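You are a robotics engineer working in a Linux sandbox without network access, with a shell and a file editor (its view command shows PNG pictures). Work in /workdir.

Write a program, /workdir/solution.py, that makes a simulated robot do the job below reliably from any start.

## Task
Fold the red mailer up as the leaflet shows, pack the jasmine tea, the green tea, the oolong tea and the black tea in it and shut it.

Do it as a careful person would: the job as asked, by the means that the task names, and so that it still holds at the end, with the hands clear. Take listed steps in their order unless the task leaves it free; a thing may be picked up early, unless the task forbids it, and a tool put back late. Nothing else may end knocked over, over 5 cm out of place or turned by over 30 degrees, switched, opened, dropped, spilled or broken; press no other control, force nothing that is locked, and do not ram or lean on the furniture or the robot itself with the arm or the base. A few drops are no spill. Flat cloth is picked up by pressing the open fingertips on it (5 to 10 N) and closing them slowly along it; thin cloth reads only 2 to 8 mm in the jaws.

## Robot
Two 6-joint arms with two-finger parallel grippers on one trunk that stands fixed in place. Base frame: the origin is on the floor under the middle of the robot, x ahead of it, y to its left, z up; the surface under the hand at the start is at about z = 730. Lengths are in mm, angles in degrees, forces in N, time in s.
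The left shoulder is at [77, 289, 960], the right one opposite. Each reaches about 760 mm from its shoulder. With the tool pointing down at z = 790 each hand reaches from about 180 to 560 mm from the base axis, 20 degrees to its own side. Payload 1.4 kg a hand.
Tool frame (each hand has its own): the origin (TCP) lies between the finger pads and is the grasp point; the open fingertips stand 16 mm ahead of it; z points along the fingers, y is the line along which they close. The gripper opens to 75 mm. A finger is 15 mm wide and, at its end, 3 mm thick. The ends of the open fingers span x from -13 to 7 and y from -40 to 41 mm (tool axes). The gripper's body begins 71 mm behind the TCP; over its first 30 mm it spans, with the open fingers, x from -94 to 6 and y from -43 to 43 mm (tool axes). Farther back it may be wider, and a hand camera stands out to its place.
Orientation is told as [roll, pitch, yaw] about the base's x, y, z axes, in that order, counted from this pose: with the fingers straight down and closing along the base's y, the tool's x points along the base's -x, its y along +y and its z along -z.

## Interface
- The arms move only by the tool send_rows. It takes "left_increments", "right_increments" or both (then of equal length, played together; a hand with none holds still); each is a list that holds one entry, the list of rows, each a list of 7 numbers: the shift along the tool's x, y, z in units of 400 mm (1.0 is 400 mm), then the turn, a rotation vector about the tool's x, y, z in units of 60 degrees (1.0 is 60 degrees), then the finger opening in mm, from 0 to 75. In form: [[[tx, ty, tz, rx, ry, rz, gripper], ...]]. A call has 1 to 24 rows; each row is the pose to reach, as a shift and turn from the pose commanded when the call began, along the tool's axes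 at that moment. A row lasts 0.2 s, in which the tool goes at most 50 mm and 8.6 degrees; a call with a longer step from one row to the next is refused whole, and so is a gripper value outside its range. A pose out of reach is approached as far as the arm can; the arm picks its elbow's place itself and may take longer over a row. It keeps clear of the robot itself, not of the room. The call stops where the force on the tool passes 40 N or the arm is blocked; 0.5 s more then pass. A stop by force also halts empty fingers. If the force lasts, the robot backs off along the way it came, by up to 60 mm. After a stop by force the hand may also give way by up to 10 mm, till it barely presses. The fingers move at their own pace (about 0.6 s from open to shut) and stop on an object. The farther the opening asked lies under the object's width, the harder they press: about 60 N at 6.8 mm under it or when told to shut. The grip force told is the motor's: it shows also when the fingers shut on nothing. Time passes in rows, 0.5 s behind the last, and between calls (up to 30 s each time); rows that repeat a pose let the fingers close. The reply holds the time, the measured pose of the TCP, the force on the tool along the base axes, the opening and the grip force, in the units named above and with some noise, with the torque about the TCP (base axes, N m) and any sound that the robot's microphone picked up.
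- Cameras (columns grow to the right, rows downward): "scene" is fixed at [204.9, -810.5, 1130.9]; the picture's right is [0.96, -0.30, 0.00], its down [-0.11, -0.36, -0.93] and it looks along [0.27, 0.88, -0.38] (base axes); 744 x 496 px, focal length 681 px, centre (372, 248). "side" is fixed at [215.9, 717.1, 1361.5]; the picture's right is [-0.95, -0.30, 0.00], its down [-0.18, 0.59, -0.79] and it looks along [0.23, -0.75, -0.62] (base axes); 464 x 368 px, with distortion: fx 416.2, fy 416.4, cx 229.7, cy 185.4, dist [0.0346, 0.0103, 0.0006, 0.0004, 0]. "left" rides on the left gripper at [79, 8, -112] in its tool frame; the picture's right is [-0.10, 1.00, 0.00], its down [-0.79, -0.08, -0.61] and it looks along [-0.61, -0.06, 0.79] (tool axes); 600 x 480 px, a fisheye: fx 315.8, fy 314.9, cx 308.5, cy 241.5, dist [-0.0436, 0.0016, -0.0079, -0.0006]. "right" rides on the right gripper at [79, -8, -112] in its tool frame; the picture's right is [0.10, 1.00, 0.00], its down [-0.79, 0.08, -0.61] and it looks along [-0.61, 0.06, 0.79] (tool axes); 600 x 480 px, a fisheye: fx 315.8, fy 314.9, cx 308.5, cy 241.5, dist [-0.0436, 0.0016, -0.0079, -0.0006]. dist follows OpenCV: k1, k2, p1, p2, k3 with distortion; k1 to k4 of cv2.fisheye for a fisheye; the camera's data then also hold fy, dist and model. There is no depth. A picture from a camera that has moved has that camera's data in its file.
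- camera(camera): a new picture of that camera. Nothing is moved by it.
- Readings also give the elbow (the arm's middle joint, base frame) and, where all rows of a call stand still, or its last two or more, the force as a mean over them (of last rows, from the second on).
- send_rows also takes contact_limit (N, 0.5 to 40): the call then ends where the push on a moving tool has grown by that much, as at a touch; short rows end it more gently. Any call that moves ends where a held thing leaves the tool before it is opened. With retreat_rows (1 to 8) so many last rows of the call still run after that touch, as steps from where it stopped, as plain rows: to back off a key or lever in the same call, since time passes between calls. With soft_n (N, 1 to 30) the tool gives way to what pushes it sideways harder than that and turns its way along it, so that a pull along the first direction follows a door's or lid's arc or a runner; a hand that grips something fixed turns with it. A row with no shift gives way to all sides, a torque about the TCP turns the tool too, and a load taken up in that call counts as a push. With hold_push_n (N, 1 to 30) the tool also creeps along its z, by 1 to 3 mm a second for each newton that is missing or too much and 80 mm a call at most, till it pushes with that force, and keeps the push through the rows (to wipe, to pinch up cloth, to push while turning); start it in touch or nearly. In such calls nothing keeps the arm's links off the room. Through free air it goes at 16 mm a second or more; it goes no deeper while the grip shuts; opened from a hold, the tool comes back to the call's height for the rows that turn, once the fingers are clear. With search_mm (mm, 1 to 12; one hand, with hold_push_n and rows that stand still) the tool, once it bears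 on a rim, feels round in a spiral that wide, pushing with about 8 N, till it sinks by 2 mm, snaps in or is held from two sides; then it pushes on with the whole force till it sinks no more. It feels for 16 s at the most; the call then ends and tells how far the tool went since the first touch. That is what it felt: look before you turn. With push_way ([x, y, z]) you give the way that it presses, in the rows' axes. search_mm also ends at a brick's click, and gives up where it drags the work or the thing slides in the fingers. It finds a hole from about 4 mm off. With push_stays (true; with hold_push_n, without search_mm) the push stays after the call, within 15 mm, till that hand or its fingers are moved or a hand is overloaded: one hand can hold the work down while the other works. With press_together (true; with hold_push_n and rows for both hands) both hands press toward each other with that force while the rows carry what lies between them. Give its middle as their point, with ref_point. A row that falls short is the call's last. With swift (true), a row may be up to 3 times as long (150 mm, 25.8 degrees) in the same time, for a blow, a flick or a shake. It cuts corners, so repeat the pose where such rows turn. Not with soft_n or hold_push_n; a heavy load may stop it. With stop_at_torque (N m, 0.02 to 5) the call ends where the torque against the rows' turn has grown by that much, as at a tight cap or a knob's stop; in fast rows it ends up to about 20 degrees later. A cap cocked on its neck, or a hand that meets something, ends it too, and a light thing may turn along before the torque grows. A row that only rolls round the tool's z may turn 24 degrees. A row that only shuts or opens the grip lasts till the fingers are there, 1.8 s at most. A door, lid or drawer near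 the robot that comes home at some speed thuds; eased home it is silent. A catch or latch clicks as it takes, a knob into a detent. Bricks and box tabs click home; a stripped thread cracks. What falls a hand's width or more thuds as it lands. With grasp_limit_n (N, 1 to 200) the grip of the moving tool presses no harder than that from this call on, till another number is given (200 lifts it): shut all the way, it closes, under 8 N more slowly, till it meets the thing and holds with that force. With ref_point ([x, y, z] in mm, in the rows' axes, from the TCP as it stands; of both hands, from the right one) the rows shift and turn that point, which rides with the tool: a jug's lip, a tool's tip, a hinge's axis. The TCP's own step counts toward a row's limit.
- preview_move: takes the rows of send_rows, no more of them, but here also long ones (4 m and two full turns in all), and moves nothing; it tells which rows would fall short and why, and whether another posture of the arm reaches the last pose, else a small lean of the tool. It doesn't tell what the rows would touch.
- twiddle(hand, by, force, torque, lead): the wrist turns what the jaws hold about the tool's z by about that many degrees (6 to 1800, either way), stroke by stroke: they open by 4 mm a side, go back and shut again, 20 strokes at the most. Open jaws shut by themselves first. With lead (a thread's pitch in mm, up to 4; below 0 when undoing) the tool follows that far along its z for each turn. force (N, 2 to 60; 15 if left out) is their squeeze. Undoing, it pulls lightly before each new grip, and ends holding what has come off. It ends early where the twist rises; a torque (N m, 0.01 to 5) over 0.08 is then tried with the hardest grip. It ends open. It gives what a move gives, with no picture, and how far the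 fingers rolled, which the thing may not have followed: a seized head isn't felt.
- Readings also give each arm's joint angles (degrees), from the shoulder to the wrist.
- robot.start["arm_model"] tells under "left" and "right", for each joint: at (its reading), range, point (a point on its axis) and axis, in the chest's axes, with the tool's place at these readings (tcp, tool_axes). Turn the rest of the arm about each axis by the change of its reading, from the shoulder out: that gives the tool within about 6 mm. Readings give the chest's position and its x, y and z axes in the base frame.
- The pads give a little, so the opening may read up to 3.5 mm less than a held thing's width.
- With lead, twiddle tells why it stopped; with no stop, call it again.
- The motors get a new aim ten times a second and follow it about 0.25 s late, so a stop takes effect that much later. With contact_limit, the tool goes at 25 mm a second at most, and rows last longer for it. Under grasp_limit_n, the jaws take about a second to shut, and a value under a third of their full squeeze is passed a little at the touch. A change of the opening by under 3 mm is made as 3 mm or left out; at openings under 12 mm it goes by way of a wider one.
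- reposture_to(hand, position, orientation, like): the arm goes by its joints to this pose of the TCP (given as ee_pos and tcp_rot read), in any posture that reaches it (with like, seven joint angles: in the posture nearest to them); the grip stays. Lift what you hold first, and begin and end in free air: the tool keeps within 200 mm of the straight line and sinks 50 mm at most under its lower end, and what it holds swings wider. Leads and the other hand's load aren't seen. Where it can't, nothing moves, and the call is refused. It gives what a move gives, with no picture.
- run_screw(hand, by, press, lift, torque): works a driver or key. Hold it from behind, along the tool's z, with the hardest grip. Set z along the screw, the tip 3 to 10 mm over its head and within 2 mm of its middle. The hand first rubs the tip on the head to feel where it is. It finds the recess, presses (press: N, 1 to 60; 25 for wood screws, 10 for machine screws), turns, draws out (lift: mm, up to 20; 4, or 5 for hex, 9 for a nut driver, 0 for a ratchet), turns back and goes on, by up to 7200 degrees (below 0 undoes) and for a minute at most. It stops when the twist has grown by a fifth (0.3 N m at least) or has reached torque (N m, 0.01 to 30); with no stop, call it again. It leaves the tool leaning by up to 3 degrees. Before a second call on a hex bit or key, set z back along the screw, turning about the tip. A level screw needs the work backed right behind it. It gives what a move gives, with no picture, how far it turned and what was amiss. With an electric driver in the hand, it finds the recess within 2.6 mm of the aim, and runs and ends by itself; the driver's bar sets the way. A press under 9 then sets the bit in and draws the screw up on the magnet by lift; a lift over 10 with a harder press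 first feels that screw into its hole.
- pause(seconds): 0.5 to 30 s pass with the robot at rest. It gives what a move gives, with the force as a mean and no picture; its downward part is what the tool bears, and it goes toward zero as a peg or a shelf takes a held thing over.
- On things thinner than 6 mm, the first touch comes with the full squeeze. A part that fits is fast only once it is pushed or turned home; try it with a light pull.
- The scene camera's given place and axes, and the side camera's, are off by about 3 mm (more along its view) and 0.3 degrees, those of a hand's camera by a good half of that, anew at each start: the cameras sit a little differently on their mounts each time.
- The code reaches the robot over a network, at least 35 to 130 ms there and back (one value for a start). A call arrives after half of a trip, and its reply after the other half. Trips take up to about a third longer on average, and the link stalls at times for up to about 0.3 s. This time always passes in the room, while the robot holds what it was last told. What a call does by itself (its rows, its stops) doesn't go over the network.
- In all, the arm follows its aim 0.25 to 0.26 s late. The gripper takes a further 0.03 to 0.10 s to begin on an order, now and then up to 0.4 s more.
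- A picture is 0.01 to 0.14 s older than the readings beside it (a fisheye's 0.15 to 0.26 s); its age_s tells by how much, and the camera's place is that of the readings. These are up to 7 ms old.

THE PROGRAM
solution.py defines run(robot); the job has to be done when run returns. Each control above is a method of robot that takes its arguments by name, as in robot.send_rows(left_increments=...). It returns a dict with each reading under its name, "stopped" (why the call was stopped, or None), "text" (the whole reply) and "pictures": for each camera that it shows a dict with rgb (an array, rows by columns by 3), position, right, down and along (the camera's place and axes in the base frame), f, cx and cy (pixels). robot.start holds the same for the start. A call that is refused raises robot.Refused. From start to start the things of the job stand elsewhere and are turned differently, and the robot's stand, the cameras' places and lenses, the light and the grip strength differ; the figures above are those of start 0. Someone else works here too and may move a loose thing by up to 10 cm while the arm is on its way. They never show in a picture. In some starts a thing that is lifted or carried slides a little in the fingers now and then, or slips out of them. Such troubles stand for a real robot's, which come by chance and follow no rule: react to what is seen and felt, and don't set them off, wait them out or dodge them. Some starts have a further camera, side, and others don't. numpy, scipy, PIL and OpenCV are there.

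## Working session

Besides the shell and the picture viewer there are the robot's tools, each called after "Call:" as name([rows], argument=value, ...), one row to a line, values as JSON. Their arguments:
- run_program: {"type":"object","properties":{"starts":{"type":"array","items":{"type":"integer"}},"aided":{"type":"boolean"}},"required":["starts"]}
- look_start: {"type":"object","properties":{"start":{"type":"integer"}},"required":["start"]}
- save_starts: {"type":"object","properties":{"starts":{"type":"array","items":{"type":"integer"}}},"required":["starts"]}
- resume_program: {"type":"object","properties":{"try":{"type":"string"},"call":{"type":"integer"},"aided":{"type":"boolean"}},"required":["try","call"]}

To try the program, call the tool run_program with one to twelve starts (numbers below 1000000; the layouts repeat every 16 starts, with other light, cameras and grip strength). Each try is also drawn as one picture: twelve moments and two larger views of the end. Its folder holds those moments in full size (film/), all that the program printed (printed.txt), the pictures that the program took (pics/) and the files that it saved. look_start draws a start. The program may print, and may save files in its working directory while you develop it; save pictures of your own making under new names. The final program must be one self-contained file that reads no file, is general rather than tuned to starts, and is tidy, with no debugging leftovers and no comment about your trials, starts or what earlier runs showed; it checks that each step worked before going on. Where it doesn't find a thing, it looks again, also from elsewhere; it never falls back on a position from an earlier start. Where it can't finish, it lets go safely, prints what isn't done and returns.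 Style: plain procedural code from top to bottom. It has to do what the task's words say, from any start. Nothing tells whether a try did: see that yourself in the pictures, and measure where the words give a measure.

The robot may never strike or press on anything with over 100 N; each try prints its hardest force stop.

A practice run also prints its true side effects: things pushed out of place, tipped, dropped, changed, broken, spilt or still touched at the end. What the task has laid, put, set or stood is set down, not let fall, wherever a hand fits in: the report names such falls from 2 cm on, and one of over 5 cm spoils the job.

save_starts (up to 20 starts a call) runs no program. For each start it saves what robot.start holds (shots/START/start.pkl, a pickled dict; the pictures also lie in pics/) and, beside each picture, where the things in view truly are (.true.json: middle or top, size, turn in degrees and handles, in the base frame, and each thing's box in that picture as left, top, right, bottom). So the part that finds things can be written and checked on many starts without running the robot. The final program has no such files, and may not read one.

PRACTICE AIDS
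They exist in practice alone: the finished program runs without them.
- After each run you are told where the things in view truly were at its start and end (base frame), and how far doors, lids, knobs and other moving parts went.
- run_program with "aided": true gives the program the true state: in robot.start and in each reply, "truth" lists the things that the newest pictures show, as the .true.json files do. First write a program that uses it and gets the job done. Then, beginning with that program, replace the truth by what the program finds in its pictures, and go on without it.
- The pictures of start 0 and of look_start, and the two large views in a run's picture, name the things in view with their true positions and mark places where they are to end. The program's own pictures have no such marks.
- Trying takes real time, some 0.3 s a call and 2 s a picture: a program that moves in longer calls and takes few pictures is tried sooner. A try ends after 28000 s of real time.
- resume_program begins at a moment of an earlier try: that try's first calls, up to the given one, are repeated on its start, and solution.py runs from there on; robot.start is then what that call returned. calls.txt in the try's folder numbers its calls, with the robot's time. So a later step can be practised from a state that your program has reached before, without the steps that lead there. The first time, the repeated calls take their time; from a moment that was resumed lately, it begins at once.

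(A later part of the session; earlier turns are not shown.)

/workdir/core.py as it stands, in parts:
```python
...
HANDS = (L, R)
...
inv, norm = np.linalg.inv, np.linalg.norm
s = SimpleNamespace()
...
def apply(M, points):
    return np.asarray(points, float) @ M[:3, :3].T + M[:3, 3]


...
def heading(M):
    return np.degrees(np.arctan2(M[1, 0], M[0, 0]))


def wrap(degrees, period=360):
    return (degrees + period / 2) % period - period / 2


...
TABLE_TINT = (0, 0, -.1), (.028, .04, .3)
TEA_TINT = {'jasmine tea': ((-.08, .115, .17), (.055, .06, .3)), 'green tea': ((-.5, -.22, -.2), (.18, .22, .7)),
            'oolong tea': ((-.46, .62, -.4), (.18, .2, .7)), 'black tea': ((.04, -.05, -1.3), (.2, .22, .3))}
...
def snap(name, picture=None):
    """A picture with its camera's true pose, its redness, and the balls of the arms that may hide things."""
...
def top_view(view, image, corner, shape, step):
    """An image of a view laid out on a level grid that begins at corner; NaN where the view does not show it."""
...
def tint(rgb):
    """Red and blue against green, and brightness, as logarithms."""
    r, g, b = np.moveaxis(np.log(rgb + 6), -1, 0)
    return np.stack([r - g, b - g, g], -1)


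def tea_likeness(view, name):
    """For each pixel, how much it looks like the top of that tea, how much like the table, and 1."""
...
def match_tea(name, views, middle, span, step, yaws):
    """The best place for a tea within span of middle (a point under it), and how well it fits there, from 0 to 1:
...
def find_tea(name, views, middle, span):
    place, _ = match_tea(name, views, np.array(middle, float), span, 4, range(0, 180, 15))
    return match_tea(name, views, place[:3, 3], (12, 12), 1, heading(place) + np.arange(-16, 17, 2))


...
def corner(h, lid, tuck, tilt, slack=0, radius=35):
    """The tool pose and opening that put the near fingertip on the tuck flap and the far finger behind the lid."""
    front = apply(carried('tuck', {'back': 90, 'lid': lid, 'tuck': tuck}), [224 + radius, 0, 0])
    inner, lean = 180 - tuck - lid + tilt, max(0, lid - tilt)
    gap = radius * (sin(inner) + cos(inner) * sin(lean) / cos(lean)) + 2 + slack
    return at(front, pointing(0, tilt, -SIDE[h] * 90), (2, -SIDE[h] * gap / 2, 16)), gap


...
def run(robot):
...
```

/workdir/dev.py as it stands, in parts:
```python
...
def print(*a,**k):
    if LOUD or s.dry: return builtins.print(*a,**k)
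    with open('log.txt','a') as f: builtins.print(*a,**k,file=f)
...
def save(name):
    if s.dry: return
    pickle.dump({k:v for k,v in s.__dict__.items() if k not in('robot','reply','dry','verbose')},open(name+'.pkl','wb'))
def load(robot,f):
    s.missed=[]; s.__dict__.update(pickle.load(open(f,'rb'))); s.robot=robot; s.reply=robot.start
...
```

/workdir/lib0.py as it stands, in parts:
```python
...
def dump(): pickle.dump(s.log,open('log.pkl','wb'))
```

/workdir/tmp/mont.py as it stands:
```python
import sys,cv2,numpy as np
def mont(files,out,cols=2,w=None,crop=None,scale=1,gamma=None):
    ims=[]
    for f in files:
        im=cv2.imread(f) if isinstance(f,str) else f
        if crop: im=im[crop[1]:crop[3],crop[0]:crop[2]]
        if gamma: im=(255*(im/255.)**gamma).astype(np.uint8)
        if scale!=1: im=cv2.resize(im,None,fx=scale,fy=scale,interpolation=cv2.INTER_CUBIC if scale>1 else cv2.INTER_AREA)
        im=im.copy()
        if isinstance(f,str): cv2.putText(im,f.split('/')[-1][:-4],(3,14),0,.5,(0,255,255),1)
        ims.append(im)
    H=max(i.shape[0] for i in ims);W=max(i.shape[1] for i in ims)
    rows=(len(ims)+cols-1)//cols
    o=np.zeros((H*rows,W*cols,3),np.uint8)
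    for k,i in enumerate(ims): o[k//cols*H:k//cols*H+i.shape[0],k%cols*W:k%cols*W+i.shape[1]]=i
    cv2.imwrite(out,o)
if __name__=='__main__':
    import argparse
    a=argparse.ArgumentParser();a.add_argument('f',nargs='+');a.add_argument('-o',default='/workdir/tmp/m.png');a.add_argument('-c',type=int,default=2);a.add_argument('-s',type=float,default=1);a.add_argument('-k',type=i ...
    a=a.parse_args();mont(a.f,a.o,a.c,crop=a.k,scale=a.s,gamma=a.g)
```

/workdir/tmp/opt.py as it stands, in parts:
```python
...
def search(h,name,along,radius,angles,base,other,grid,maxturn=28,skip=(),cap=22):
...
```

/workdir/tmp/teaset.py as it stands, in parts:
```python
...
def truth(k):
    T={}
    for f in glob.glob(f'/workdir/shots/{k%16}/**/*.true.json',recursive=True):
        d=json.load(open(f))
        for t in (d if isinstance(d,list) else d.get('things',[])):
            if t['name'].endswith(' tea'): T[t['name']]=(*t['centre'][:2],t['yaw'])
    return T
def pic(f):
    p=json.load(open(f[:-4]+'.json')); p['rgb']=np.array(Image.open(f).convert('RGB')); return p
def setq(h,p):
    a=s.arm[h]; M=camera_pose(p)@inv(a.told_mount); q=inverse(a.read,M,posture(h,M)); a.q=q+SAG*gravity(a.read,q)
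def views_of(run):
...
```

```bash
cd /workdir; for k in 17 26; do grep -A34 "## shut" runs/116_start$k/log.txt | cut -c1-210 | sed -e 's/ro=90//; s/lo=90//; s/ \(l\|r\)\(t\|i\)=[0-9]*//g'; echo; done; for k in 16 19 20 21 22 23 25; do grep -A3 "^free" runs/116_start$k/log.txt | grep sv; done
```

```text
## shut left call 909 t 1368.5 real 1845
  sv 914 off [-8.  0.] -0.6 moved 9 0 q 0.94 1s tuck 102/83
rammed l [ 28.5   0.7 142.4] g 52.2 0.1 F [-9.6, 5.7, -0.4]  T 410 5 -8   back=89 lw=95 rw=86 lid=-1 tuck=136
pinched l [ 48.4   0.7 147.7] g 32.2 1.0 F [3.4, -3.1, -1.3]  T 411 5 -8   back=89 lw=95 rw=86 tuck=141
carried [ 21.8  -0.  139.4] l [ 21.1   1.2 134.5] g 27.0 2.1 F [6.5, -5.8, 1.4]  T 411 5 -8  front=91 back=91 lw=95 rw=86 lid=14 tuck=144
carried [ -1.8  -0.  121.5] l [  1.7   1.3 123.6] g 26.9 1.2 F [4.4, -4.4, 0.9]  T 411 5 -8  front=91 back=91 lw=95 rw=86 lid=29 tuck=141
carried [-17.5   0.   96.6] l [-19.6   2.2  95.7] g 26.9 1.8 F [-0.8, 0.7, 6.2]  T 411 5 -8  front=91 back=91 lw=95 rw=88 lid=53 tuck=139
carried [-22.8   0.   75.7] l [-26.6   2.7  71.4] g 26.9 2.5 F [-0.7, 0.4, 4.2]  T 412 5 -8  front=91 back=91 lw=95 rfe=90 rw=88 lid=72 tuck=137
opened l [-36.1  -1.5  73.7] g 48.6 0.5 F [-5.0, 4.7, 1.4]  T 415 2 -8  front=90 back=91 lw=95 rfe=90 rw=89 lid=77 tuck=101
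pressed l [-14.5  -2.2  56.5] g 48.6 0.5 F [1.7, -1.5, 11.0]  T 414 3 -8  front=89 back=91 lw=95 rfe=90 rw=89 lid=91 tuck=92
free l [-45.3   2.5 118.3] g 48.6 0.0 F [0.6, 0.6, -3.4]  T 414 3 -8   front=89 lw=95 rfe=90 rw=89 lid=91 tuck=89
  sv 931 off [-13.  -5.] -0.4 moved 6 0 q 0.90 1s lid 85/91
TROUBLE the crease of the lid stands at only 85 degrees [('shut', 1873), ('require', 1034)] T 414 3 -8   front=89 lw=95  rw=89 lid=91 tuck=89
  sv 946 off [-12.  -4.] -0.4 moved 1 0 q 0.94 1s lid 98/91 tuck 87/89 lw 79/95? rw 90/89
  sv 950 off [-12.  -3.] -0.5 moved 9 0 q 0.93 1s lw 79/95
rammed l [-24.7  -1.3  34. ] g 54.9 0.0 F [-12.2, 5.2, 19.0]  T 453 -32 -8  lfe=90  front=89 back=91 lw=95  rw=89 lid=92 tuck=88
pinched l [ 36.9  -0.5 123. ] g 33.0 0.0 F [-1.3, 1.8, 0.9]  T 473 -37 -8  lfe=90  front=90 back=90 lw=95  rw=88 lid=56 tuck=85
carried [ 21.8   0.  139.4] l [ 17.2   2.2 128.2] g 30.1 0.1 F [6.9, -6.1, 0.0]  T 473 -37 -8  lfe=90  front=90 back=90 lw=95  rw=88 lid=56 tuck=85
carried [ -1.8   0.  121.5] l [ -7.8   3.8 109.2] g 27.0 0.1 F [5.8, -4.6, -1.3]  T 473 -37 -8  lfe=90  front=90 back=90 lw=95  rw=88 lid=56 tuck=85
carried [-17.5   0.   96.6] l [-24.6   5.   83. ] g 27.0 0.1 F [0.8, -1.1, 2.2]  T 473 -37 -8  lfe=90  front=90 back=90 lw=95  rw=88 lid=56 tuck=85
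carried [-22.8   0.   75.7] l [-28.9   5.2  64.2] g 27.0 0.1 F [1.5, -0.2, 3.0]  T 473 -37 -8  lfe=90  front=90 back=90 lw=95  rw=88 lid=56 tuck=85
opened l [-40.   -1.9  67.5] g 47.8 0.0 F [-6.6, 5.5, 0.1]  T 473 -37 -8  lfe=90  front=90 back=90 lw=95  rw=88 lid=57 tuck=85
pressed l [-34.2   4.6  33.4] g 47.8 0.1 F [1.0, -1.0, 2.3]  T 473 -37 -8  lfe=90  front=90 back=90 lw=95  rw=88 lid=57 tuck=85
free l [-48.9   0.1 117.8] g 47.8 0.2 F [0.6, 1.0, -3.0]  T 473 -37 -8  lfe=90  front=90 back=90 lw=95  rw=88 lid=57 tuck=85
  sv 968 off [-13.  -5.] -1.0 moved 64 0 q 0.96 1s lid 56/57
TROUBLE the crease of the lid stands at only 56 degrees [('shut', 1873), ('require', 1034)] T 473 -37 -8   front=90 lw=95  rw=88 lid=57 tuck=85
  sv 982 off [-12.  -5.] -1.2 moved 1 0 q 0.92 1s lid 55/57 tuck 88/85 lw 83/95 rw 82/88
  sv 987 off [-13.  -3.] -1.0 moved 2 0 q 0.91 0s lw 83/95
rammed l [-33.7   0.3  79.5] g 55.2 0.3 F [-8.7, 7.1, 0.0]  T 491 -40 -8   front=90 back=90 lw=95  rw=88 lid=62 tuck=97
TROUBLE the left hand cannot take that pose [('shut', 1858), ('follow', 500), ('plan', 464), ('within_limits', 277)] T 491 -40 -8   front=90 back=90 lw=95  rw=88 lid=62 tuck=97
  sv 1010 off [-13.  -6.] -1.0 moved 19 0 q 0.91 2s lid 58/59 tuck 87/85 lw 70/95 rw 86/88
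  sv 1015 off [-13.  -3.] -0.8 moved 3 0 q 0.94 0s lw 70/95
rammed l [-34.5   0.2  77.3] g 55.0 0.6 F [-8.8, 7.1, -0.8]  T 509 -43 -8   front=91 back=90 lw=95  lid=65 tuck=94
END T 509 -43 -8   front=91 lw=95  rw=88 lid=58 tuck=85
real 2001 clock 1556.5 calls 1028

## shut left call 737 t 1066.4 real 1539
  sv 742 off [12.  9.] 0.2 moved 2 0 q 0.82 0s tuck 98/85
rammed l [ 32.4  -0.6 142.9] g 55.1 0.0 F [-8.3, 7.5, -0.1]  T 400 -11 -11  back=89 rw=89 lid=-2  lw=95 tuck=129
pinched l [ 47.2  -0.1 146.2] g 35.0 1.4 F [4.8, -4.4, 0.6]  T 400 -11 -11  front=90 back=90 rw=89 lid=4 lw=95 tuck=134
carried [ 21.8   0.  139.4] l [ 21.5   3.4 135.2] g 26.9 0.7 F [6.7, -6.8, 2.1]  T 399 -10 -10  front=90 back=91 rw=89 lid=18  lw=95 tuck=138
carried [ -1.8   0.  121.5] l [ -2.8   4.6 121.7] g 26.2 1.3 F [3.7, -5.0, 1.6]  T 396 -9 -9  front=90 back=91 rw=89 lid=34  lw=95 tuck=135
carried [-17.5  -0.   96.6] l [-22.8   5.2  94.2] g 26.5 1.6 F [0.2, 0.2, 4.9]  T 396 -10 -9  front=90 back=91 rw=89 lid=57  lw=95 tuck=131
carried [-22.8  -0.   75.7] l [-26.6   4.   73.6] g 27.2 1.4 F [-0.9, 0.1, 5.5]  T 399 -11 -9  rfe=90 front=90 rw=89 lid=72  lw=95 tuck=129
opened l [-33.8  -1.   74.8] g 48.6 0.7 F [-4.6, 4.5, 1.1]  T 402 -14 -8  rfe=90 front=90 back=91 rw=89 lid=76 lw=95 tuck=101
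pressed l [-16.8   0.3  55.2] g 48.6 0.6 F [4.4, -1.8, 11.7]  T 401 -13 -8  rfe=90 front=89 rw=89 lid=91  lw=95 tuck=91
free l [-44.1   2.5 120. ] g 48.3 0.0 F [0.9, -0.5, -3.1]  T 401 -13 -8  rfe=90 front=89 rw=89 lid=91  lw=95 tuck=89
  sv 759 off [7. 6.] 0.3 moved 7 1 q 0.87 1s lid 85/91
TROUBLE the crease of the lid stands at only 85 degrees [('shut', 1873), ('require', 1034)] T 401 -13 -8   front=89 rw=89 lid=91  lw=95 tuck=89
  sv 774 off [8. 7.] 0.5 moved 2 0 q 0.91 1s lid 86/91 tuck 94/89 lw 94/95 rw 91/89
  sv 778 off [9. 8.] 0.6 moved 1 0 q 0.87 0s 
rammed l [-31.2  -0.3  37.6] g 54.7 0.1 F [-6.3, 3.7, 8.0]  T 401 -13 -8   front=89 back=91 rw=89 lfe=90 lid=92  lw=95 tuck=88
pinched l [ 41.8   2.1 123.8] g 33.0 0.0 F [3.1, -2.5, -0.7]  T 401 -13 -8   front=90 back=91 rw=89 lfe=90 lid=90  lw=95 tuck=89
carried [ 21.8   0.  139.4] l [ 17.    1.1 127.8] g 29.9 0.1 F [6.0, -4.9, -0.8]  T 401 -13 -8   front=90 back=91 rw=89 lfe=90 lid=90  lw=95 tuck=89
carried [ -1.8   0.  121.5] l [ -8.    2.5 109.4] g 26.9 0.2 F [3.9, -6.9, -0.6]  T 401 -13 -8   front=90 back=91 rw=89 lfe=90 lid=90  lw=95 tuck=89
carried [-17.5   0.   96.6] l [-24.9   5.8  81.8] g 26.9 0.0 F [0.3, 0.8, 2.0]  T 401 -13 -8   front=90 back=91 rw=89 lfe=90 lid=90  lw=95 tuck=89
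carried [-22.8  -0.   75.7] l [-29.9   4.8  63.1] g 26.9 0.1 F [0.6, 1.8, 1.7]  T 401 -13 -8   front=90 back=91 rw=89 lfe=90 lid=90  lw=95 tuck=89
opened l [-37.6  -1.   67.1] g 47.9 0.0 F [-5.4, 4.7, 1.2]  T 401 -13 -8   front=90 back=91 rw=89 lfe=90 lid=90  lw=95 tuck=89
pressed l [-33.7   6.6  33.8] g 47.9 0.0 F [0.8, -0.4, 2.5]  T 401 -13 -8   front=90 back=91 rw=89 lfe=90 lid=90  lw=95 tuck=89
free l [-48.5  -0.4 117.8] g 47.9 0.0 F [0.1, -0.6, -2.2]  T 401 -13 -8   front=90 back=91 rw=89 lfe=90 lid=90  lw=95 tuck=89
  sv 796 off [53.  8.] -0.1 moved 44 1 q 0.91 1s lid 86/90
END T 401 -13 -8   front=90 rw=89 lid=90  lw=95 tuck=89
real 1618 clock 1154.3 calls 798

  sv 851 off [-1. -3.] 0.2 moved 1 0 q 0.90 1s lid 85/91
  sv 705 off [-11.   1.] 0.1 moved 4 0 q 0.90 1s lid 85/91
  sv 722 off [ 5. -0.] -0.0 moved 3 0 q 0.91 1s lid 86/91
  sv 864 off [4. 5.] 0.7 moved 3 0 q 0.90 1s lid 85/91
  sv 755 off [ 2. -1.] 0.2 moved 5 0 q 0.91 1s lid 86/91
  sv 761 off [-4.  1.] 0.6 moved 5 0 q 0.92 1s lid 86/91
  sv 729 off [ 1. -1.] 0.1 moved 3 0 q 0.86 1s lid 87/91
```

```bash
cd /workdir; grep -h "^close" runs/116_*/log.txt | awk '{for(i=1;i<=NF;i++) if($i=="T"){ if($(i-1)>7) print; break}}' | cut -c1-80; grep -E "tea " runs/116_start27/log.txt | cut -c1-60 | head -12; ls runs/116_start27/pics | sed -n '20,45p' | tr '\n' ' '
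```

```text
close jasmine tea [608.8 241.3] 84 0.68 8 T 425 -145 22  
close green tea [ 387. -458.] 116 0.73 56 T 408 -1 1  front=91 ro=90 li=91 lt=88
close black tea [ 653. -350.] 90 0.68 11 T 408 -1 1  li=91 lt=88 lo=90 lbe=90 lw
close black tea [ 592. -195.] 58 0.69 8 T 415 71 -30  
close jasmine tea [434.9 352.8] 99 0.45 16 T 404 -2 1  ri=92 rt=88 rfe=90 ro=90 
close jasmine tea [422.8  28.8] 91 0.71 15 T 405 -2 1 4 ri=92 rt=88 front=91 li=
close black tea [ 539. -331.] 171 0.66 9 T 407 -2 0  ri=92 rt=88 ro=90 li=91 lt=
close green tea [ 583. -270.] 156 0.70 19 T 397 -9 1  rt=88 ri=91 ro=90 back=90 
jasmine tea [437.  71.] 156 0.83 T 363 -151 23  
green tea [ 366. -421.] 159 0.76 T 363 -151 23  
oolong tea [426. 242.] 143 0.81 T 363 -151 23  
black tea [ 240. -377.] 159 0.40 T 363 -151 23  
black tea [ 234. -384.] 106 0.27 T 363 -151 23  
black tea [ 234. -384.] 106 0.27 T 363 -151 23  
TROUBLE the black tea is not to be seen [('make_room', 1409)
jasmine tea [437.  70.] 156 0.83 T 363 -151 23  
green tea [ 366. -421.] 157 0.76 T 363 -151 23  
oolong tea [426. 242.] 143 0.81 T 363 -151 23  
black tea [ 240. -378.] 159 0.40 T 363 -151 23  
black tea [ 233. -384.] 106 0.27 T 363 -151 23  
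014_left.png 016_left.json 016_left.png 019_left.json 019_left.png 021_left.json 021_left.png 024_left.json 024_left.png 028_right.json 028_right.png 030_right.json 030_right.png 033_right.json 033_right.png 035_right.json 035_right.png 038_right.json 038_right.png 040_right.json 040_right.png 043_scene.json 043_scene.png 044_side.json 044_side.png 045_scene.json 
```

```bash
cd /workdir; ls runs/116_start27/pics | grep png | sed -n '22,40p' | tr '\n' ' '; cd runs/116_start27/pics; python /workdir/tmp/mont.py $(ls *_right.png | sed -n '8,10p') $(ls *_scene.png | sed -n '4p') -c 2 -s 0.9; grep -E "^(close|plan|tea|above|down).*" ../../116_start18/log.txt | cut -c1-70 | head -40
```

```text
044_side.png 045_scene.png 046_side.png 049_left.png 050_right.png 054_left.png 055_right.png 059_left.png 060_right.png 069_left.png 072_left.png 075_right.png 078_right.png 080_scene.png 081_side.png 082_scene.png 083_side.png 086_left.png 087_right.png plan jasmine tea 12 ('left', 30) T 425 -145 22  
close jasmine tea [581. 237.] 161 0.78 3 T 425 -145 22  
tea l [289.5 297.5   4.6] g 46.4 7.3 F [-5.2, 0.7, 2.4]  T 425 -145 22
above l [304.3 296.9  43.8] g 46.4 6.9 F [9.2, -2.1, -1.7]  T 425 -145
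down l [312.1 293.1   5. ] g 45.8 17.5 F [-0.4, -0.5, 4.2]  T 425 -145
close jasmine tea [608.8 241.3] 84 0.68 8 T 425 -145 22  
plan oolong tea 14 ('left', 15) T 425 -145 22  
close oolong tea [478. 172.] 124 0.79 4 T 425 -145 22  
tea l [172.2 276.6   5.5] g 45.4 9.6 F [5.0, -2.7, -0.1]  T 425 -145 2
above l [195.3 455.8  47.2] g 45.4 9.5 F [7.0, -0.5, -1.8]  T 425 -145
down l [199.7 454.8   4.6] g 45.4 9.7 F [-0.4, -0.2, 5.7]  T 425 -145 
close oolong tea [436.8 349.3] 97 0.80 1 T 425 -145 22  
plan jasmine tea 14 ('left', 36) T 408 -1 1  rfe=90 ri=91 rt=88 front=
plan jasmine tea 14 ('left', 36) T 408 -1 1  rfe=90 ri=91 rt=88 front=
close jasmine tea [604.8 242.3] 84 0.64 4 T 408 -1 1  rfe=90 rt=88 li=
tea l [203.9 242.6   3.7] g 45.4 9.0 F [-3.9, 0.2, 1.1]  T 408 -1 1  r
above l [-14.9  34.2  88.6] g 45.4 8.8 F [-3.7, 4.4, 0.3]  T 408 -1 1 
down l [-0.9 30.7  4.6] g 45.4 8.8 F [0.5, -1.1, 3.5]  T 408 -1 1  rfe
close jasmine tea [401.4  26.5] 91 0.69 4 T 408 -1 1  ri=91 rt=88 fron
plan green tea 14 ('right', 36) T 408 -1 1  ri=91 rt=88 front=91 li=91
plan green tea 14 ('right', 36) T 408 -1 1  ri=91 rt=88 front=91 li=91
close green tea [ 387. -458.] 116 0.73 56 T 408 -1 1  front=91 ro=90 l
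plan green tea 14 ('right', 36) T 408 -1 1  front=91 ro=90 li=91 lt=88
close green tea [ 388. -458.] 116 0.69 1 T 408 -1 1  front=91 ro=90 li
tea r [ -27.3 -453.5    5.7] g 45.4 7.6 F [-0.2, 0.5, 2.1]  T 408 -1 1
above r [-14.6 -33.2  88.3] g 45.4 7.7 F [-3.4, -3.3, -0.1]  T 408 -1 
down r [  0.2 -31.1   7.4] g 45.4 7.9 F [-1.7, 0.2, 5.7]  T 408 -1 1  
close green tea [403.1 -34.7] 92 0.79 4 T 408 -1 1  ri=91 rt=88 front=
plan oolong tea 14 ('left', 36) T 408 -1 1  ri=91 rt=88 front=91 li=91
plan oolong tea 14 ('left', 36) T 408 -1 1  ri=91 rt=88 front=91 li=91
close oolong tea [432.8 348.3] 97 0.78 4 T 408 -1 1  ri=91 rt=88 ro=90
tea l [ 33.8 350.1   5.7] g 45.1 11.8 F [-3.6, -0.9, 0.9]  T 408 -1 1 
above l [-10.9  32.6  88.6] g 45.1 12.2 F [-2.5, 3.3, -0.6]  T 408 -1 
down l [-0.5 29.8 27.1] g 45.1 12.0 F [-1.1, 1.0, 3.7]  T 408 -1 1  ri
close oolong tea [406.5  28.7] 90 0.79 1 T 408 -1 1  ri=91 rt=88 front
plan black tea 14 ('right', 36) T 408 -1 1  ri=91 rt=88 front=91 li=91
plan black tea 14 ('right', 36) T 408 -1 1  ri=91 rt=88 front=91 li=91
close black tea [ 653. -350.] 90 0.68 11 T 408 -1 1  li=91 lt=88 lo=90
tea r [ 234.8 -354.3    3.4] g 45.4 12.2 F [-4.0, -0.1, 0.2]  T 408 -1
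above r [-11.6 -32.5  87.6] g 45.4 11.8 F [0.6, 0.6, -2.5]  T 408 -1 1
```

View /workdir/tmp/m.png

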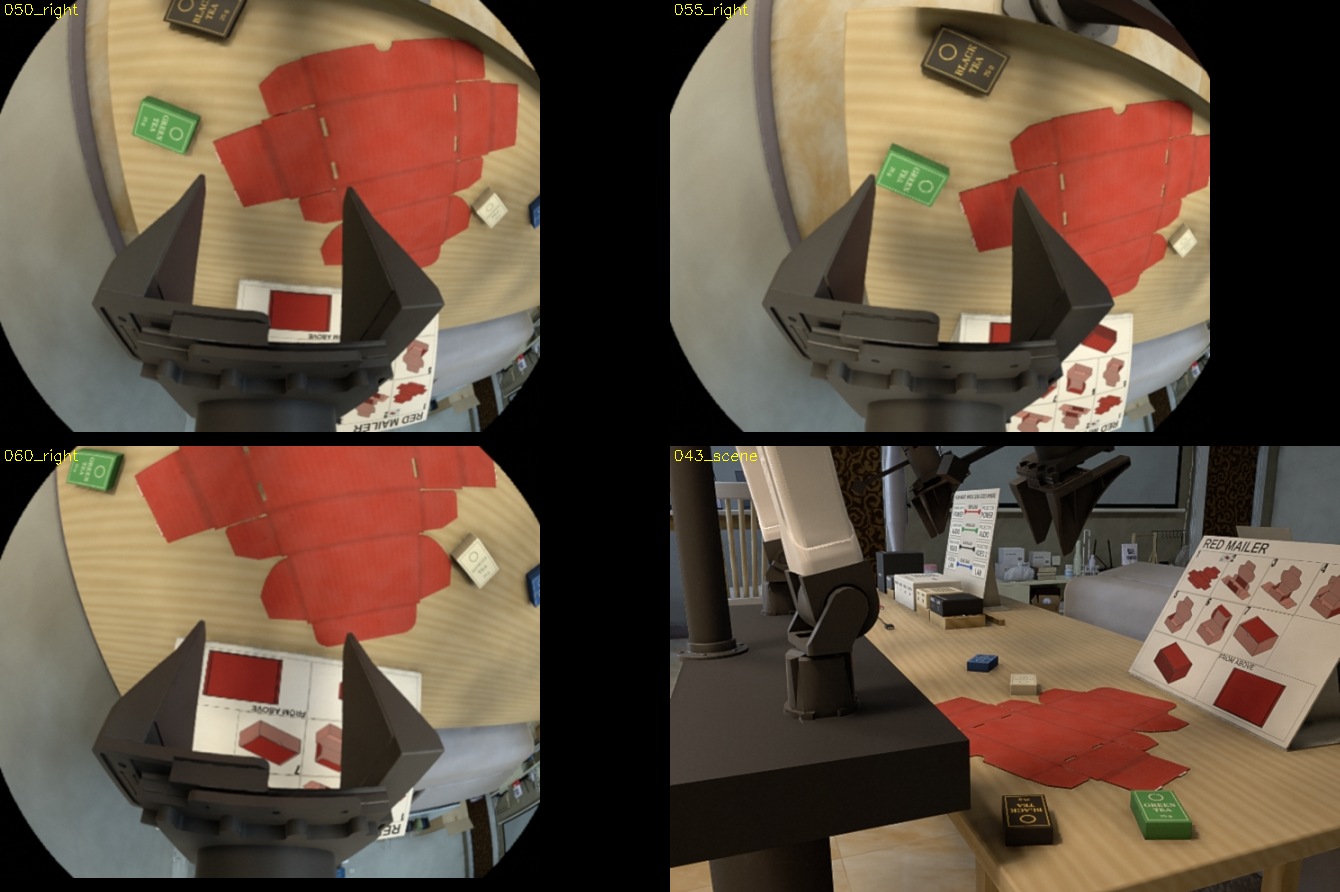

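```bash
cd /workdir; cat tmp/teaset.py; cat tmp/t4.py; cat runs/116_start27/pics/055_right.json | cut -c1-600
```

```text
import sys; sys.path.insert(0,'/workdir')
from dev import *
import json,glob,re
from PIL import Image
def truth(k):
    T={}
    for f in glob.glob(f'/workdir/shots/{k%16}/**/*.true.json',recursive=True):
        d=json.load(open(f))
        for t in (d if isinstance(d,list) else d.get('things',[])):
            if t['name'].endswith(' tea'): T[t['name']]=(*t['centre'][:2],t['yaw'])
    return T
def pic(f):
    p=json.load(open(f[:-4]+'.json')); p['rgb']=np.array(Image.open(f).convert('RGB')); return p
def setq(h,p):
    a=s.arm[h]; M=camera_pose(p)@inv(a.told_mount); q=inverse(a.read,M,posture(h,M)); a.q=q+SAG*gravity(a.read,q)
def views_of(run):
    d='/workdir/runs/'+run
    c=int(re.search(r'## make_room call (\d+)',open(d+'/log.txt').read())[1])
    s.__dict__.update(pickle.load(open(d+f'/c{c}.pkl','rb'))); s.dry=True
    fs=sorted(glob.glob(d+'/pics/*.png'),key=lambda f:int(f.split('/')[-1].split('_')[0]))
    sc=[i for i,f in enumerate(fs) if f.endswith('scene.png') and not f.split('/')[-1].startswith('000')]
    i=sc[3]; n=len(s.fixed); P=[(f.split('_')[-1][:-4],pic(f),f) for f in fs[i:i+n+2]]
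    V=[snap(c,p) for c,p,f in P[:n]]
    for c,p,f in P[n:]: setq(c,p); s.arm[c].gap=75
    V+=[snap(c,p) for c,p,f in P[n:]]
    return V,[f for c,p,f in P]
if __name__=='__main__':
    for run in sys.argv[1:]:
        V,F=views_of(run); T=truth(int(run.split('start')[1]))
        print(run,[f.split('/')[-1][:-4] for f in F],end=' ')
        for n in TEA_TINT:
            p,q=find_tea(n,V,(450,0,s.table),(280,520)); p2,q2=find_tea(n,V,(*T[n][:2],s.table),(16,16))
            print(n[:3],'%.2f/%.2f e%.0f'%(q,q2,norm(p[:2,3]-T[n][:2])),end=' | ')
        print()
from teaset import *
import core; s.dry=True; s.latched=set()
D=pickle.load(open('/workdir/tmp/teaviews.pkl','rb'))
runs=list(D)[int(sys.argv[1])::2]
for run in runs:
    V,T,s.table=D[run]
    if len(sys.argv)>2: V=[v for v in V if v.name!='side']
    print(run.ljust(12),end=' ')
    for n in TEA_TINT:
        p2,q2=find_tea(n,V,(*T[n][:2],s.table),(24,24))
        tv=core.top_view
        def masked(view,image,corner,shape,step):
            o=tv(view,image,corner,shape,step)
            if image is not view.__dict__.get("tint"):
                g=np.array(corner[:2])+step*np.stack(np.indices(shape),-1); o[norm(g-p2[:2,3],axis=-1)<55,0]=0
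            return o
        core.top_view=masked
        p,q=find_tea(n,V,(455,0,s.table),(235,520)); core.top_view=tv
        print(n[:3],'%.2f/%.2f e%.0f a%.0f'%(q2,q,norm(p2[:2,3]-T[n][:2]),wrap(heading(p2)-T[n][2],180)),p[:2,3].astype(int) if q>.3 else '',end=' | ')
    print()
{"position": [216.7, -401.9, 1013.3], "right": [-0.1114, 0.9935, -0.0238], "down": [0.7762, 0.1018, 0.6222], "along": [0.6206, 0.0508, -0.7825], "f": 315.8, "cx": 308.5, "cy": 241.5, "fy": 314.9, "dist": [-0.0436, 0.0016, -0.0079, -0.0006], "model": "fisheye", "age_s": 0.189}
```

```bash
cd /workdir/tmp; cat > t8.py <<'EOF'
from teaset import *
import core
d='/workdir/runs/116_start27'
s.__dict__.update(pickle.load(open(d+'/c%s.pkl'%re.search(r'## make_room call (\d+)',open(d+'/log.txt').read())[1],'rb'))); s.dry=True
V=[snap(c,pic(f'{d}/pics/{n}_{c}.png')) for n,c in (('045','scene'),('046','side'))]
for a,b in (('049','050'),('054','055'),('059','060')):
    P={L:pic(f'{d}/pics/{a}_left.png'),R:pic(f'{d}/pics/{b}_right.png')}
    for c,p in P.items(): setq(c,p); s.arm[c].gap=75
    V+=[snap(c,p) for c,p in P.items()]
pickle.dump((V,truth(27),s.table),open('tv27.pkl','wb'))
ims=[]
for v in V:
    t=top_view(v,tea_likeness(v,'black tea'),(160,-460,s.table+20),(160,160),1); c=top_view(v,v.rgb,(160,-460,s.table+20),(160,160),1)
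    tt=top_view(v,v.tint,(160,-460,s.table+20),(160,160),1)
    print(v.name,np.nanmedian(tt[65:95,70:95].reshape(-1,3),0).round(2).tolist(), find_tea('black tea',[v],(240,-378,s.table),(24,24))[1])
    ims.append(np.vstack([np.nan_to_num(c),np.nan_to_num(t[...,[0,0,0]])*255,np.nan_to_num(t[...,[1,1,1]])*255]))
Image.fromarray(np.uint8(np.hstack(ims))).save('m.png')
EOF
python t8.py 2>&1 | grep -v -i warn
```

```text
  return fnb._ureduce(a, func=_nanmedian, keepdims=keepdims,
scene [0.10999999940395355, -0.30000001192092896, -0.75] 0.4377263
side [0.05000000074505806, -0.10000000149011612, -0.7400000095367432] 0.4936464
left [nan, nan, nan] 0.0
right [0.029999999329447746, -0.029999999329447746, -0.5299999713897705] 0.38403028
left [nan, nan, nan] 0.0
right [0.009999999776482582, -0.05999999865889549, -0.6200000047683716] 0.2950282
left [nan, nan, nan] 0.0
right [nan, nan, nan] 0.0
```

View /workdir/tmp/m.png

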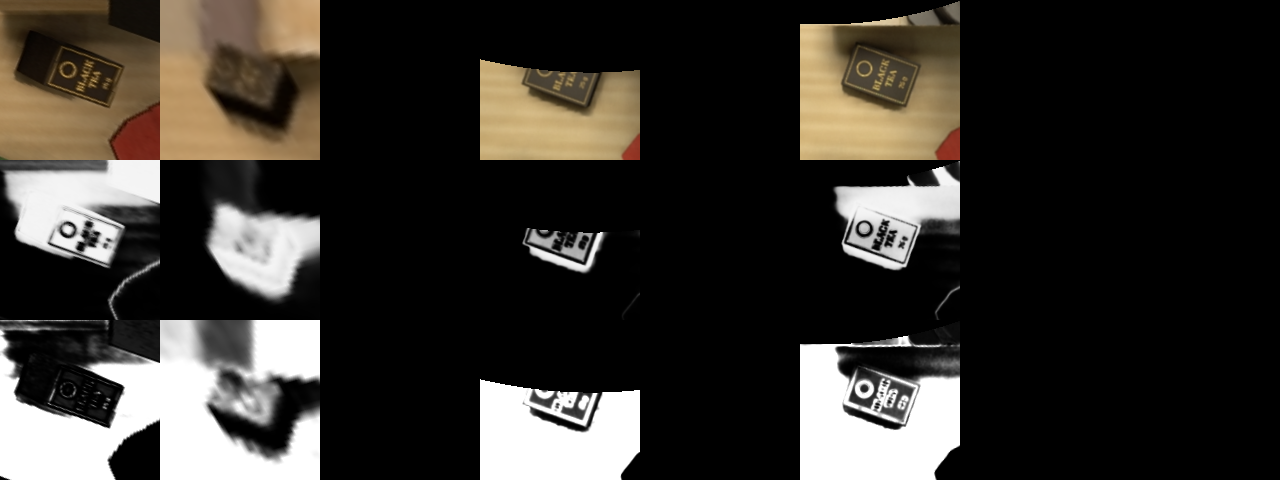

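```bash
cd /workdir/tmp; cat > t9.py <<'EOF'
"sets for the black tea: far views and close views of run 116"
from teaset import *
D=pickle.load(open('teaviews.pkl','rb')); D['116_27']=pickle.load(open('tv27.pkl','rb'))
V,T,t=D['116_27']; D['116_27a']=(V[:4],T,t); D['116_27']=(V[:6],T,t)
for k in range(16,27):
    V,F=views_of('116_start%d'%k); D['116_%d'%k]=(V,truth(k),s.table)
for V,T,t in D.values():
    for v in V: v.__dict__.pop('tint',None); v.red=v.strength=None; v.rgb=None
pickle.dump(D,open('far.pkl','wb'))
C=[]
for k in range(16,27):
    d='/workdir/runs/116_start%d'%k; log=open(d+'/log.txt').read()
    heads=list(re.finditer(r'## (\w+) ?(.*) call (\d+)',log))
    for m,n in zip(heads,heads[1:]):
        if m[1]=='pack' and m[2]=='black tea':
            s.__dict__.update(pickle.load(open(d+f'/c{m[3]}.pkl','rb')))
            fs=sorted(f for f in glob.glob(d+'/pics/*.png') if int(m[3])<int(f.split('/')[-1].split('_')[0])<=int(n[3]) and f.split('_')[-1][:-4] in HANDS)
            cl=re.findall(r'close black tea \[ *(\S+) +(\S+?) *\] (\S+) (\S+)',log[m.end():n.start()])
            for f,c,z in ((fs[0],cl[0],0),(fs[-1],cl[-1],22)):
                h=f.split('_')[-1][:-4]; p=pic(f); setq(h,p); s.arm[h].gap=75; v=snap(h,p); v.red=v.strength=v.rgb=None
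                C.append((k,v,[float(x) for x in c],s.table,z,s.box))
pickle.dump(C,open('close.pkl','wb')); print(len(D),len(C))
EOF
python t9.py; cat > t10.py <<'EOF'
from teaset import *
import core; s.dry=True; s.latched=set()
if len(sys.argv)>2: exec(open(sys.argv[2]).read(),core.__dict__)
n='black tea'; out=[]
if sys.argv[1]=='far':
  for run,(V,T,s.table) in pickle.load(open('far.pkl','rb')).items():
    V=[v for v in V if v.name!='side' or len(out)%2]
    for v in V: v.rgb=np.float32(v.picture['rgb'])
    p2,q2=find_tea(n,V,(*T[n][:2],s.table),(24,24))
    tv=core.top_view
    def masked(view,image,corner,shape,step):
        o=tv(view,image,corner,shape,step)
        if image is not view.__dict__.get("tint"):
            g=np.array(corner[:2])+step*np.stack(np.indices(shape),-1); o[norm(g-p2[:2,3],axis=-1)<55,0]=0
        return o
    core.top_view=masked
    p,q=match_tea(n,V,np.array((455,0,s.table)),(280,520),4,range(0,180,30)); core.top_view=tv
    out.append('%s %.2f/%.2f e%.0f a%.0f'%(run[-5:].strip('start_'),q2,q,norm(p2[:2,3]-T[n][:2]),wrap(heading(p2)-T[n][2],180)))
else:
  for k,v,c,s.table,z,s.box in pickle.load(open('close.pkl','rb')):
    s.latched={L}; v.rgb=np.float32(v.picture['rgb'])
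    p,q=find_tea(n,[v],(c[0],c[1],s.table+z),(30,30)); out.append('%d %.2f(%.2f) e%.0f a%.0f'%(k,q,c[3],norm(p[:2,3]-c[:2]),wrap(heading(p)-c[2],180)))
print(' | '.join(out))
EOF
cat > v1.py <<'EOF'
def tea_likeness(view, name):
    """For each pixel, how much it looks like the top of that tea, how much like the table, and 1."""
    rgb = cv2.GaussianBlur(view.rgb, (0, 0), .8)
    if not hasattr(view, 'tint'):
        view.tint = tint(rgb)
        wood = top_view(view, view.tint, (250, -320, s.table), (55, 100), 8).reshape(-1, 3)
        wood = wood[(wood[:, 0] - wood[:, 1] > .2) & (wood[:, 0] > 0) & (wood[:, 0] < .45) & (wood[:, 2] > 3.9)]
        view.wood = np.median(wood, 0) if len(wood) > 30 else (.17, -.31, 4.8)

    def like(image, mean, spread):
        return np.exp(-.5 * (((np.maximum(image - view.wood, -1.3) - mean) / spread) ** 2).sum(-1))

    plain, printed = view.tint, 1
    if name == 'black tea':
        size = 2 * (int(5 * view.picture['f'] / (view.camera[2, 3] - s.table)) + 1,)
        plain = tint(cv2.morphologyEx(rgb, cv2.MORPH_OPEN, np.ones(size)))
        printed = np.clip(cv2.GaussianBlur(view.tint[..., 2] - plain[..., 2], (0, 0), size[0] * .6) / .07, .3, 1)
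    tea = like(plain, *TEA_TINT[name])
    ground = np.minimum(1, 2 * like(view.tint, (.03, -.04, -.1), (.06, .085, .5)))
    return np.dstack([printed * tea / (tea + like(plain, *TABLE_TINT) + .04), ground, np.ones_like(tea)]).astype(np.float32)
EOF
(python t10.py far > o0 2>&1; python t10.py close >> o0 2>&1) & (python t10.py far v1.py > o1 2>&1; python t10.py close v1.py >> o1 2>&1); wait; cat o0; echo; cat o1
```

```text
27 20
0 0.69/0.31 e6 a1 | 1 0.67/0.25 e9 a0 | 10 0.60/0.29 e11 a3 | 11 0.41/0.35 e5 a3 | 12 0.62/0.42 e20 a0 | 13 0.69/0.29 e5 a1 | 14 0.73/0.26 e11 a-1 | 15 0.58/0.31 e5 a-1 | 3 0.73/0.25 e8 a0 | 5 0.71/0.18 e10 a-4 | 7 0.71/0.49 e14 a14 | 8 0.71/0.21 e7 a1 | 2 0.52/0.38 e6 a6 | 4 0.70/0.30 e10 a3 | 16_27 0.38/0.29 e35 a-89 | 6_27 0.40/0.24 e2 a-1 | 16_16 0.72/0.31 e7 a-1 | 16_17 0.66/0.38 e17 a-5 | 16_18 0.52/0.23 e6 a2 | 16_19 0.71/0.36 e7 a0 | 16_20 0.67/0.38 e5 a2 | 16_21 0.71/0.23 e14 a-4 | 16_22 0.73/0.49 e5 a0 | 16_23 0.65/0.21 e9 a5 | 16_24 0.76/0.28 e6 a-1 | 16_25 0.57/0.31 e2 a-1 | 16_26 0.58/0.27 e15 a9
16 0.73(0.72) e6 a12 | 16 0.03(0.64) e18 a-2 | 17 0.71(0.72) e8 a6 | 17 0.00(0.60) e47 a-83 | 18 0.75(0.68) e8 a4 | 18 0.00(0.60) e31 a-22 | 19 0.70(0.68) e24 a74 | 19 0.00(0.63) e57 a74 | 20 0.75(0.71) e22 a84 | 20 0.08(0.61) e30 a87 | 21 0.49(0.73) e42 a62 | 21 0.00(0.61) e57 a74 | 22 0.00(0.71) e57 a-35 | 22 0.10(0.65) e53 a61 | 23 0.74(0.61) e32 a-61 | 23 0.02(0.62) e52 a16 | 25 0.75(0.66) e14 a-8 | 25 0.03(0.56) e39 a-60 | 26 0.76(0.67) e11 a0 | 26 0.00(0.59) e57 a72

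0 0.73/0.18 e4 a-1 | 1 0.64/0.18 e8 a-2 | 10 0.58/0.23 e14 a11 | 11 0.44/0.38 e8 a5 | 12 0.61/0.30 e18 a4 | 13 0.61/0.25 e6 a1 | 14 0.60/0.19 e22 a11 | 15 0.51/0.14 e4 a-3 | 3 0.57/0.21 e9 a-2 | 5 0.62/0.12 e15 a-4 | 7 0.55/0.27 e16 a12 | 8 0.71/0.24 e9 a-1 | 2 0.50/0.23 e4 a1 | 4 0.60/0.21 e11 a3 | 16_27 0.47/0.15 e7 a5 | 6_27 0.38/0.08 e5 a5 | 16_16 0.75/0.13 e4 a-1 | 16_17 0.64/0.26 e16 a-3 | 16_18 0.40/0.18 e4 a-1 | 16_19 0.75/0.18 e7 a-2 | 16_20 0.73/0.31 e7 a3 | 16_21 0.67/0.15 e15 a0 | 16_22 0.70/0.34 e7 a2 | 16_23 0.54/0.11 e7 a0 | 16_24 0.62/0.33 e4 a-1 | 16_25 0.54/0.19 e6 a-1 | 16_26 0.58/0.27 e26 a28
16 0.75(0.72) e1 a6 | 16 0.03(0.64) e15 a-2 | 17 0.76(0.72) e8 a4 | 17 0.00(0.60) e14 a42 | 18 0.72(0.68) e4 a4 | 18 0.00(0.60) e23 a14 | 19 0.75(0.68) e9 a-6 | 19 0.00(0.63) e57 a74 | 20 0.74(0.71) e20 a84 | 20 0.06(0.61) e35 a72 | 21 0.18(0.73) e41 a-29 | 21 0.00(0.61) e57 a74 | 22 0.00(0.71) e57 a-35 | 22 0.05(0.65) e47 a55 | 23 0.67(0.61) e31 a-63 | 23 0.01(0.62) e52 a16 | 25 0.77(0.66) e15 a-6 | 25 0.00(0.56) e10 a53 | 26 0.77(0.67) e11 a0 | 26 0.00(0.59) e57 a72
```

```bash
cd /workdir/tmp; python - <<'EOF'
import re
t=open('t9.py').read()
t=t[:t.index('D=pickle')]+t[t.index('C=[]'):]
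t=t.replace("""fs=sorted(f for f in glob.glob(d+'/pics/*.png') if int(m[3])<int(f.split('/')[-1].split('_')[0])<=int(n[3]) and f.split('_')[-1][:-4] in HANDS)""",
"""cams=[int(l.split()[0]) for l in open(d+'/calls.txt') if 'camera' in l]; al=sorted((f for f in glob.glob(d+'/pics/*.png') if '/000_' not in f),key=lambda f:int(f.split('/')[-1].split('_')[0])); assert len(al)==len(cams),(len(al),len(cams))
            fs=[f for f,c in zip(al,cams) if int(m[3])<c<=int(n[3]) and f.split('_')[-1][:-4] in HANDS]""").replace('len(D),','')
open('t9b.py','w').write(t)
t=open('v1.py').read().replace('(.03, -.04, -.1), (.06, .085, .5)','(.03, -.04, -.25), (.06, .1, .65)').replace('/ .07, .3, 1','/ .06, .15, 1')
open('v2.py','w').write(t)
EOF
python t9b.py; (python t10.py close; python t10.py close v2.py) > o0 2>&1 & python t10.py far v2.py > o1 2>&1; wait; cat o0; echo; cat o1
```

```text
16 0.72(0.72) e1 a0 | 16 0.64(0.64) e1 a0 | 17 0.72(0.72) e3 a0 | 17 0.60(0.60) e1 a0 | 18 0.68(0.68) e1 a2 | 18 0.60(0.60) e1 a2 | 19 0.69(0.68) e1 a-6 | 19 0.63(0.63) e1 a2 | 20 0.71(0.71) e0 a-2 | 20 0.61(0.61) e1 a-2 | 21 0.73(0.73) e2 a0 | 21 0.61(0.61) e1 a0 | 22 0.71(0.71) e1 a0 | 22 0.65(0.65) e1 a-2 | 23 0.61(0.61) e2 a2 | 23 0.62(0.62) e1 a0 | 25 0.66(0.66) e1 a0 | 25 0.56(0.56) e1 a0 | 26 0.67(0.67) e3 a0 | 26 0.59(0.59) e0 a0
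16 0.79(0.72) e3 a0 | 16 0.74(0.64) e1 a0 | 17 0.78(0.72) e3 a2 | 17 0.71(0.60) e3 a0 | 18 0.63(0.68) e3 a0 | 18 0.70(0.60) e0 a4 | 19 0.77(0.68) e2 a-6 | 19 0.72(0.63) e0 a2 | 20 0.76(0.71) e2 a-2 | 20 0.73(0.61) e1 a0 | 21 0.79(0.73) e4 a0 | 21 0.72(0.61) e1 a2 | 22 0.76(0.71) e4 a-2 | 22 0.73(0.65) e2 a-2 | 23 0.72(0.61) e4 a-0 | 23 0.73(0.62) e2 a0 | 25 0.75(0.66) e5 a-8 | 25 0.70(0.56) e1 a0 | 26 0.73(0.67) e1 a0 | 26 0.70(0.59) e0 a0

0 0.74/0.22 e4 a-1 | 1 0.65/0.20 e8 a-2 | 10 0.60/0.27 e12 a3 | 11 0.46/0.41 e12 a15 | 12 0.62/0.31 e18 a4 | 13 0.64/0.28 e6 a1 | 14 0.63/0.20 e22 a11 | 15 0.53/0.17 e4 a-1 | 3 0.57/0.22 e9 a0 | 5 0.64/0.12 e15 a-4 | 7 0.56/0.27 e17 a12 | 8 0.71/0.30 e9 a-1 | 2 0.50/0.32 e4 a1 | 4 0.61/0.22 e11 a4 | 16_27 0.49/0.18 e7 a5 | 6_27 0.38/0.09 e5 a5 | 16_16 0.75/0.14 e4 a-1 | 16_17 0.64/0.27 e16 a-3 | 16_18 0.39/0.26 e9 a22 | 16_19 0.75/0.20 e7 a-2 | 16_20 0.73/0.32 e7 a3 | 16_21 0.68/0.14 e16 a0 | 16_22 0.70/0.35 e7 a2 | 16_23 0.57/0.15 e7 a0 | 16_24 0.63/0.34 e4 a-1 | 16_25 0.54/0.21 e6 a-1 | 16_26 0.60/0.31 e27 a33
```

```bash
cd /workdir/tmp; cat > t11.py <<'EOF'
from teaset import *
import core; s.dry=True
old=core.tea_likeness; exec(open(sys.argv[1]).read(),core.__dict__); new=core.tea_likeness
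n='black tea'; ims=[]
C=pickle.load(open('close.pkl','rb')); C=C[::2]+C[1:8:2]
V,T,t=pickle.load(open('tv27.pkl','rb')); C+=[(27,V[5],[240,-378],t,0,C[0][5])]
for k,v,c,s.table,z,s.box in C:
    s.latched={L}; v.rgb=np.float32(v.picture['rgb']); corner=np.array([c[0]-60,c[1]-60,s.table+z+20])
    im=np.uint8(np.nan_to_num(top_view(v,v.rgb,corner,(240,240),.5)))
    for f,col in ((old,(0,255,255)),(new,(255,0,255))):
        core.tea_likeness=f; v.__dict__.pop('tint',None)
        p,q=find_tea(n,[v],(c[0],c[1],s.table+z),(30,30))
        P=(apply(p,[(23,35,0),(-23,35,0),(-23,-35,0),(23,-35,0)])-corner)[:,1::-1]*2
        cv2.polylines(im,[np.int32(P*16)],True,col,1,cv2.LINE_AA,4); cv2.putText(im,'%.2f'%q,(5+60*(f is new),15),0,.5,col)
    ims.append(im)
Image.fromarray(np.vstack([np.hstack(ims[i:i+5]) for i in (0,5,10)])).save('m.png')
EOF
python t11.py v2.py
```

```text
(no output)
```

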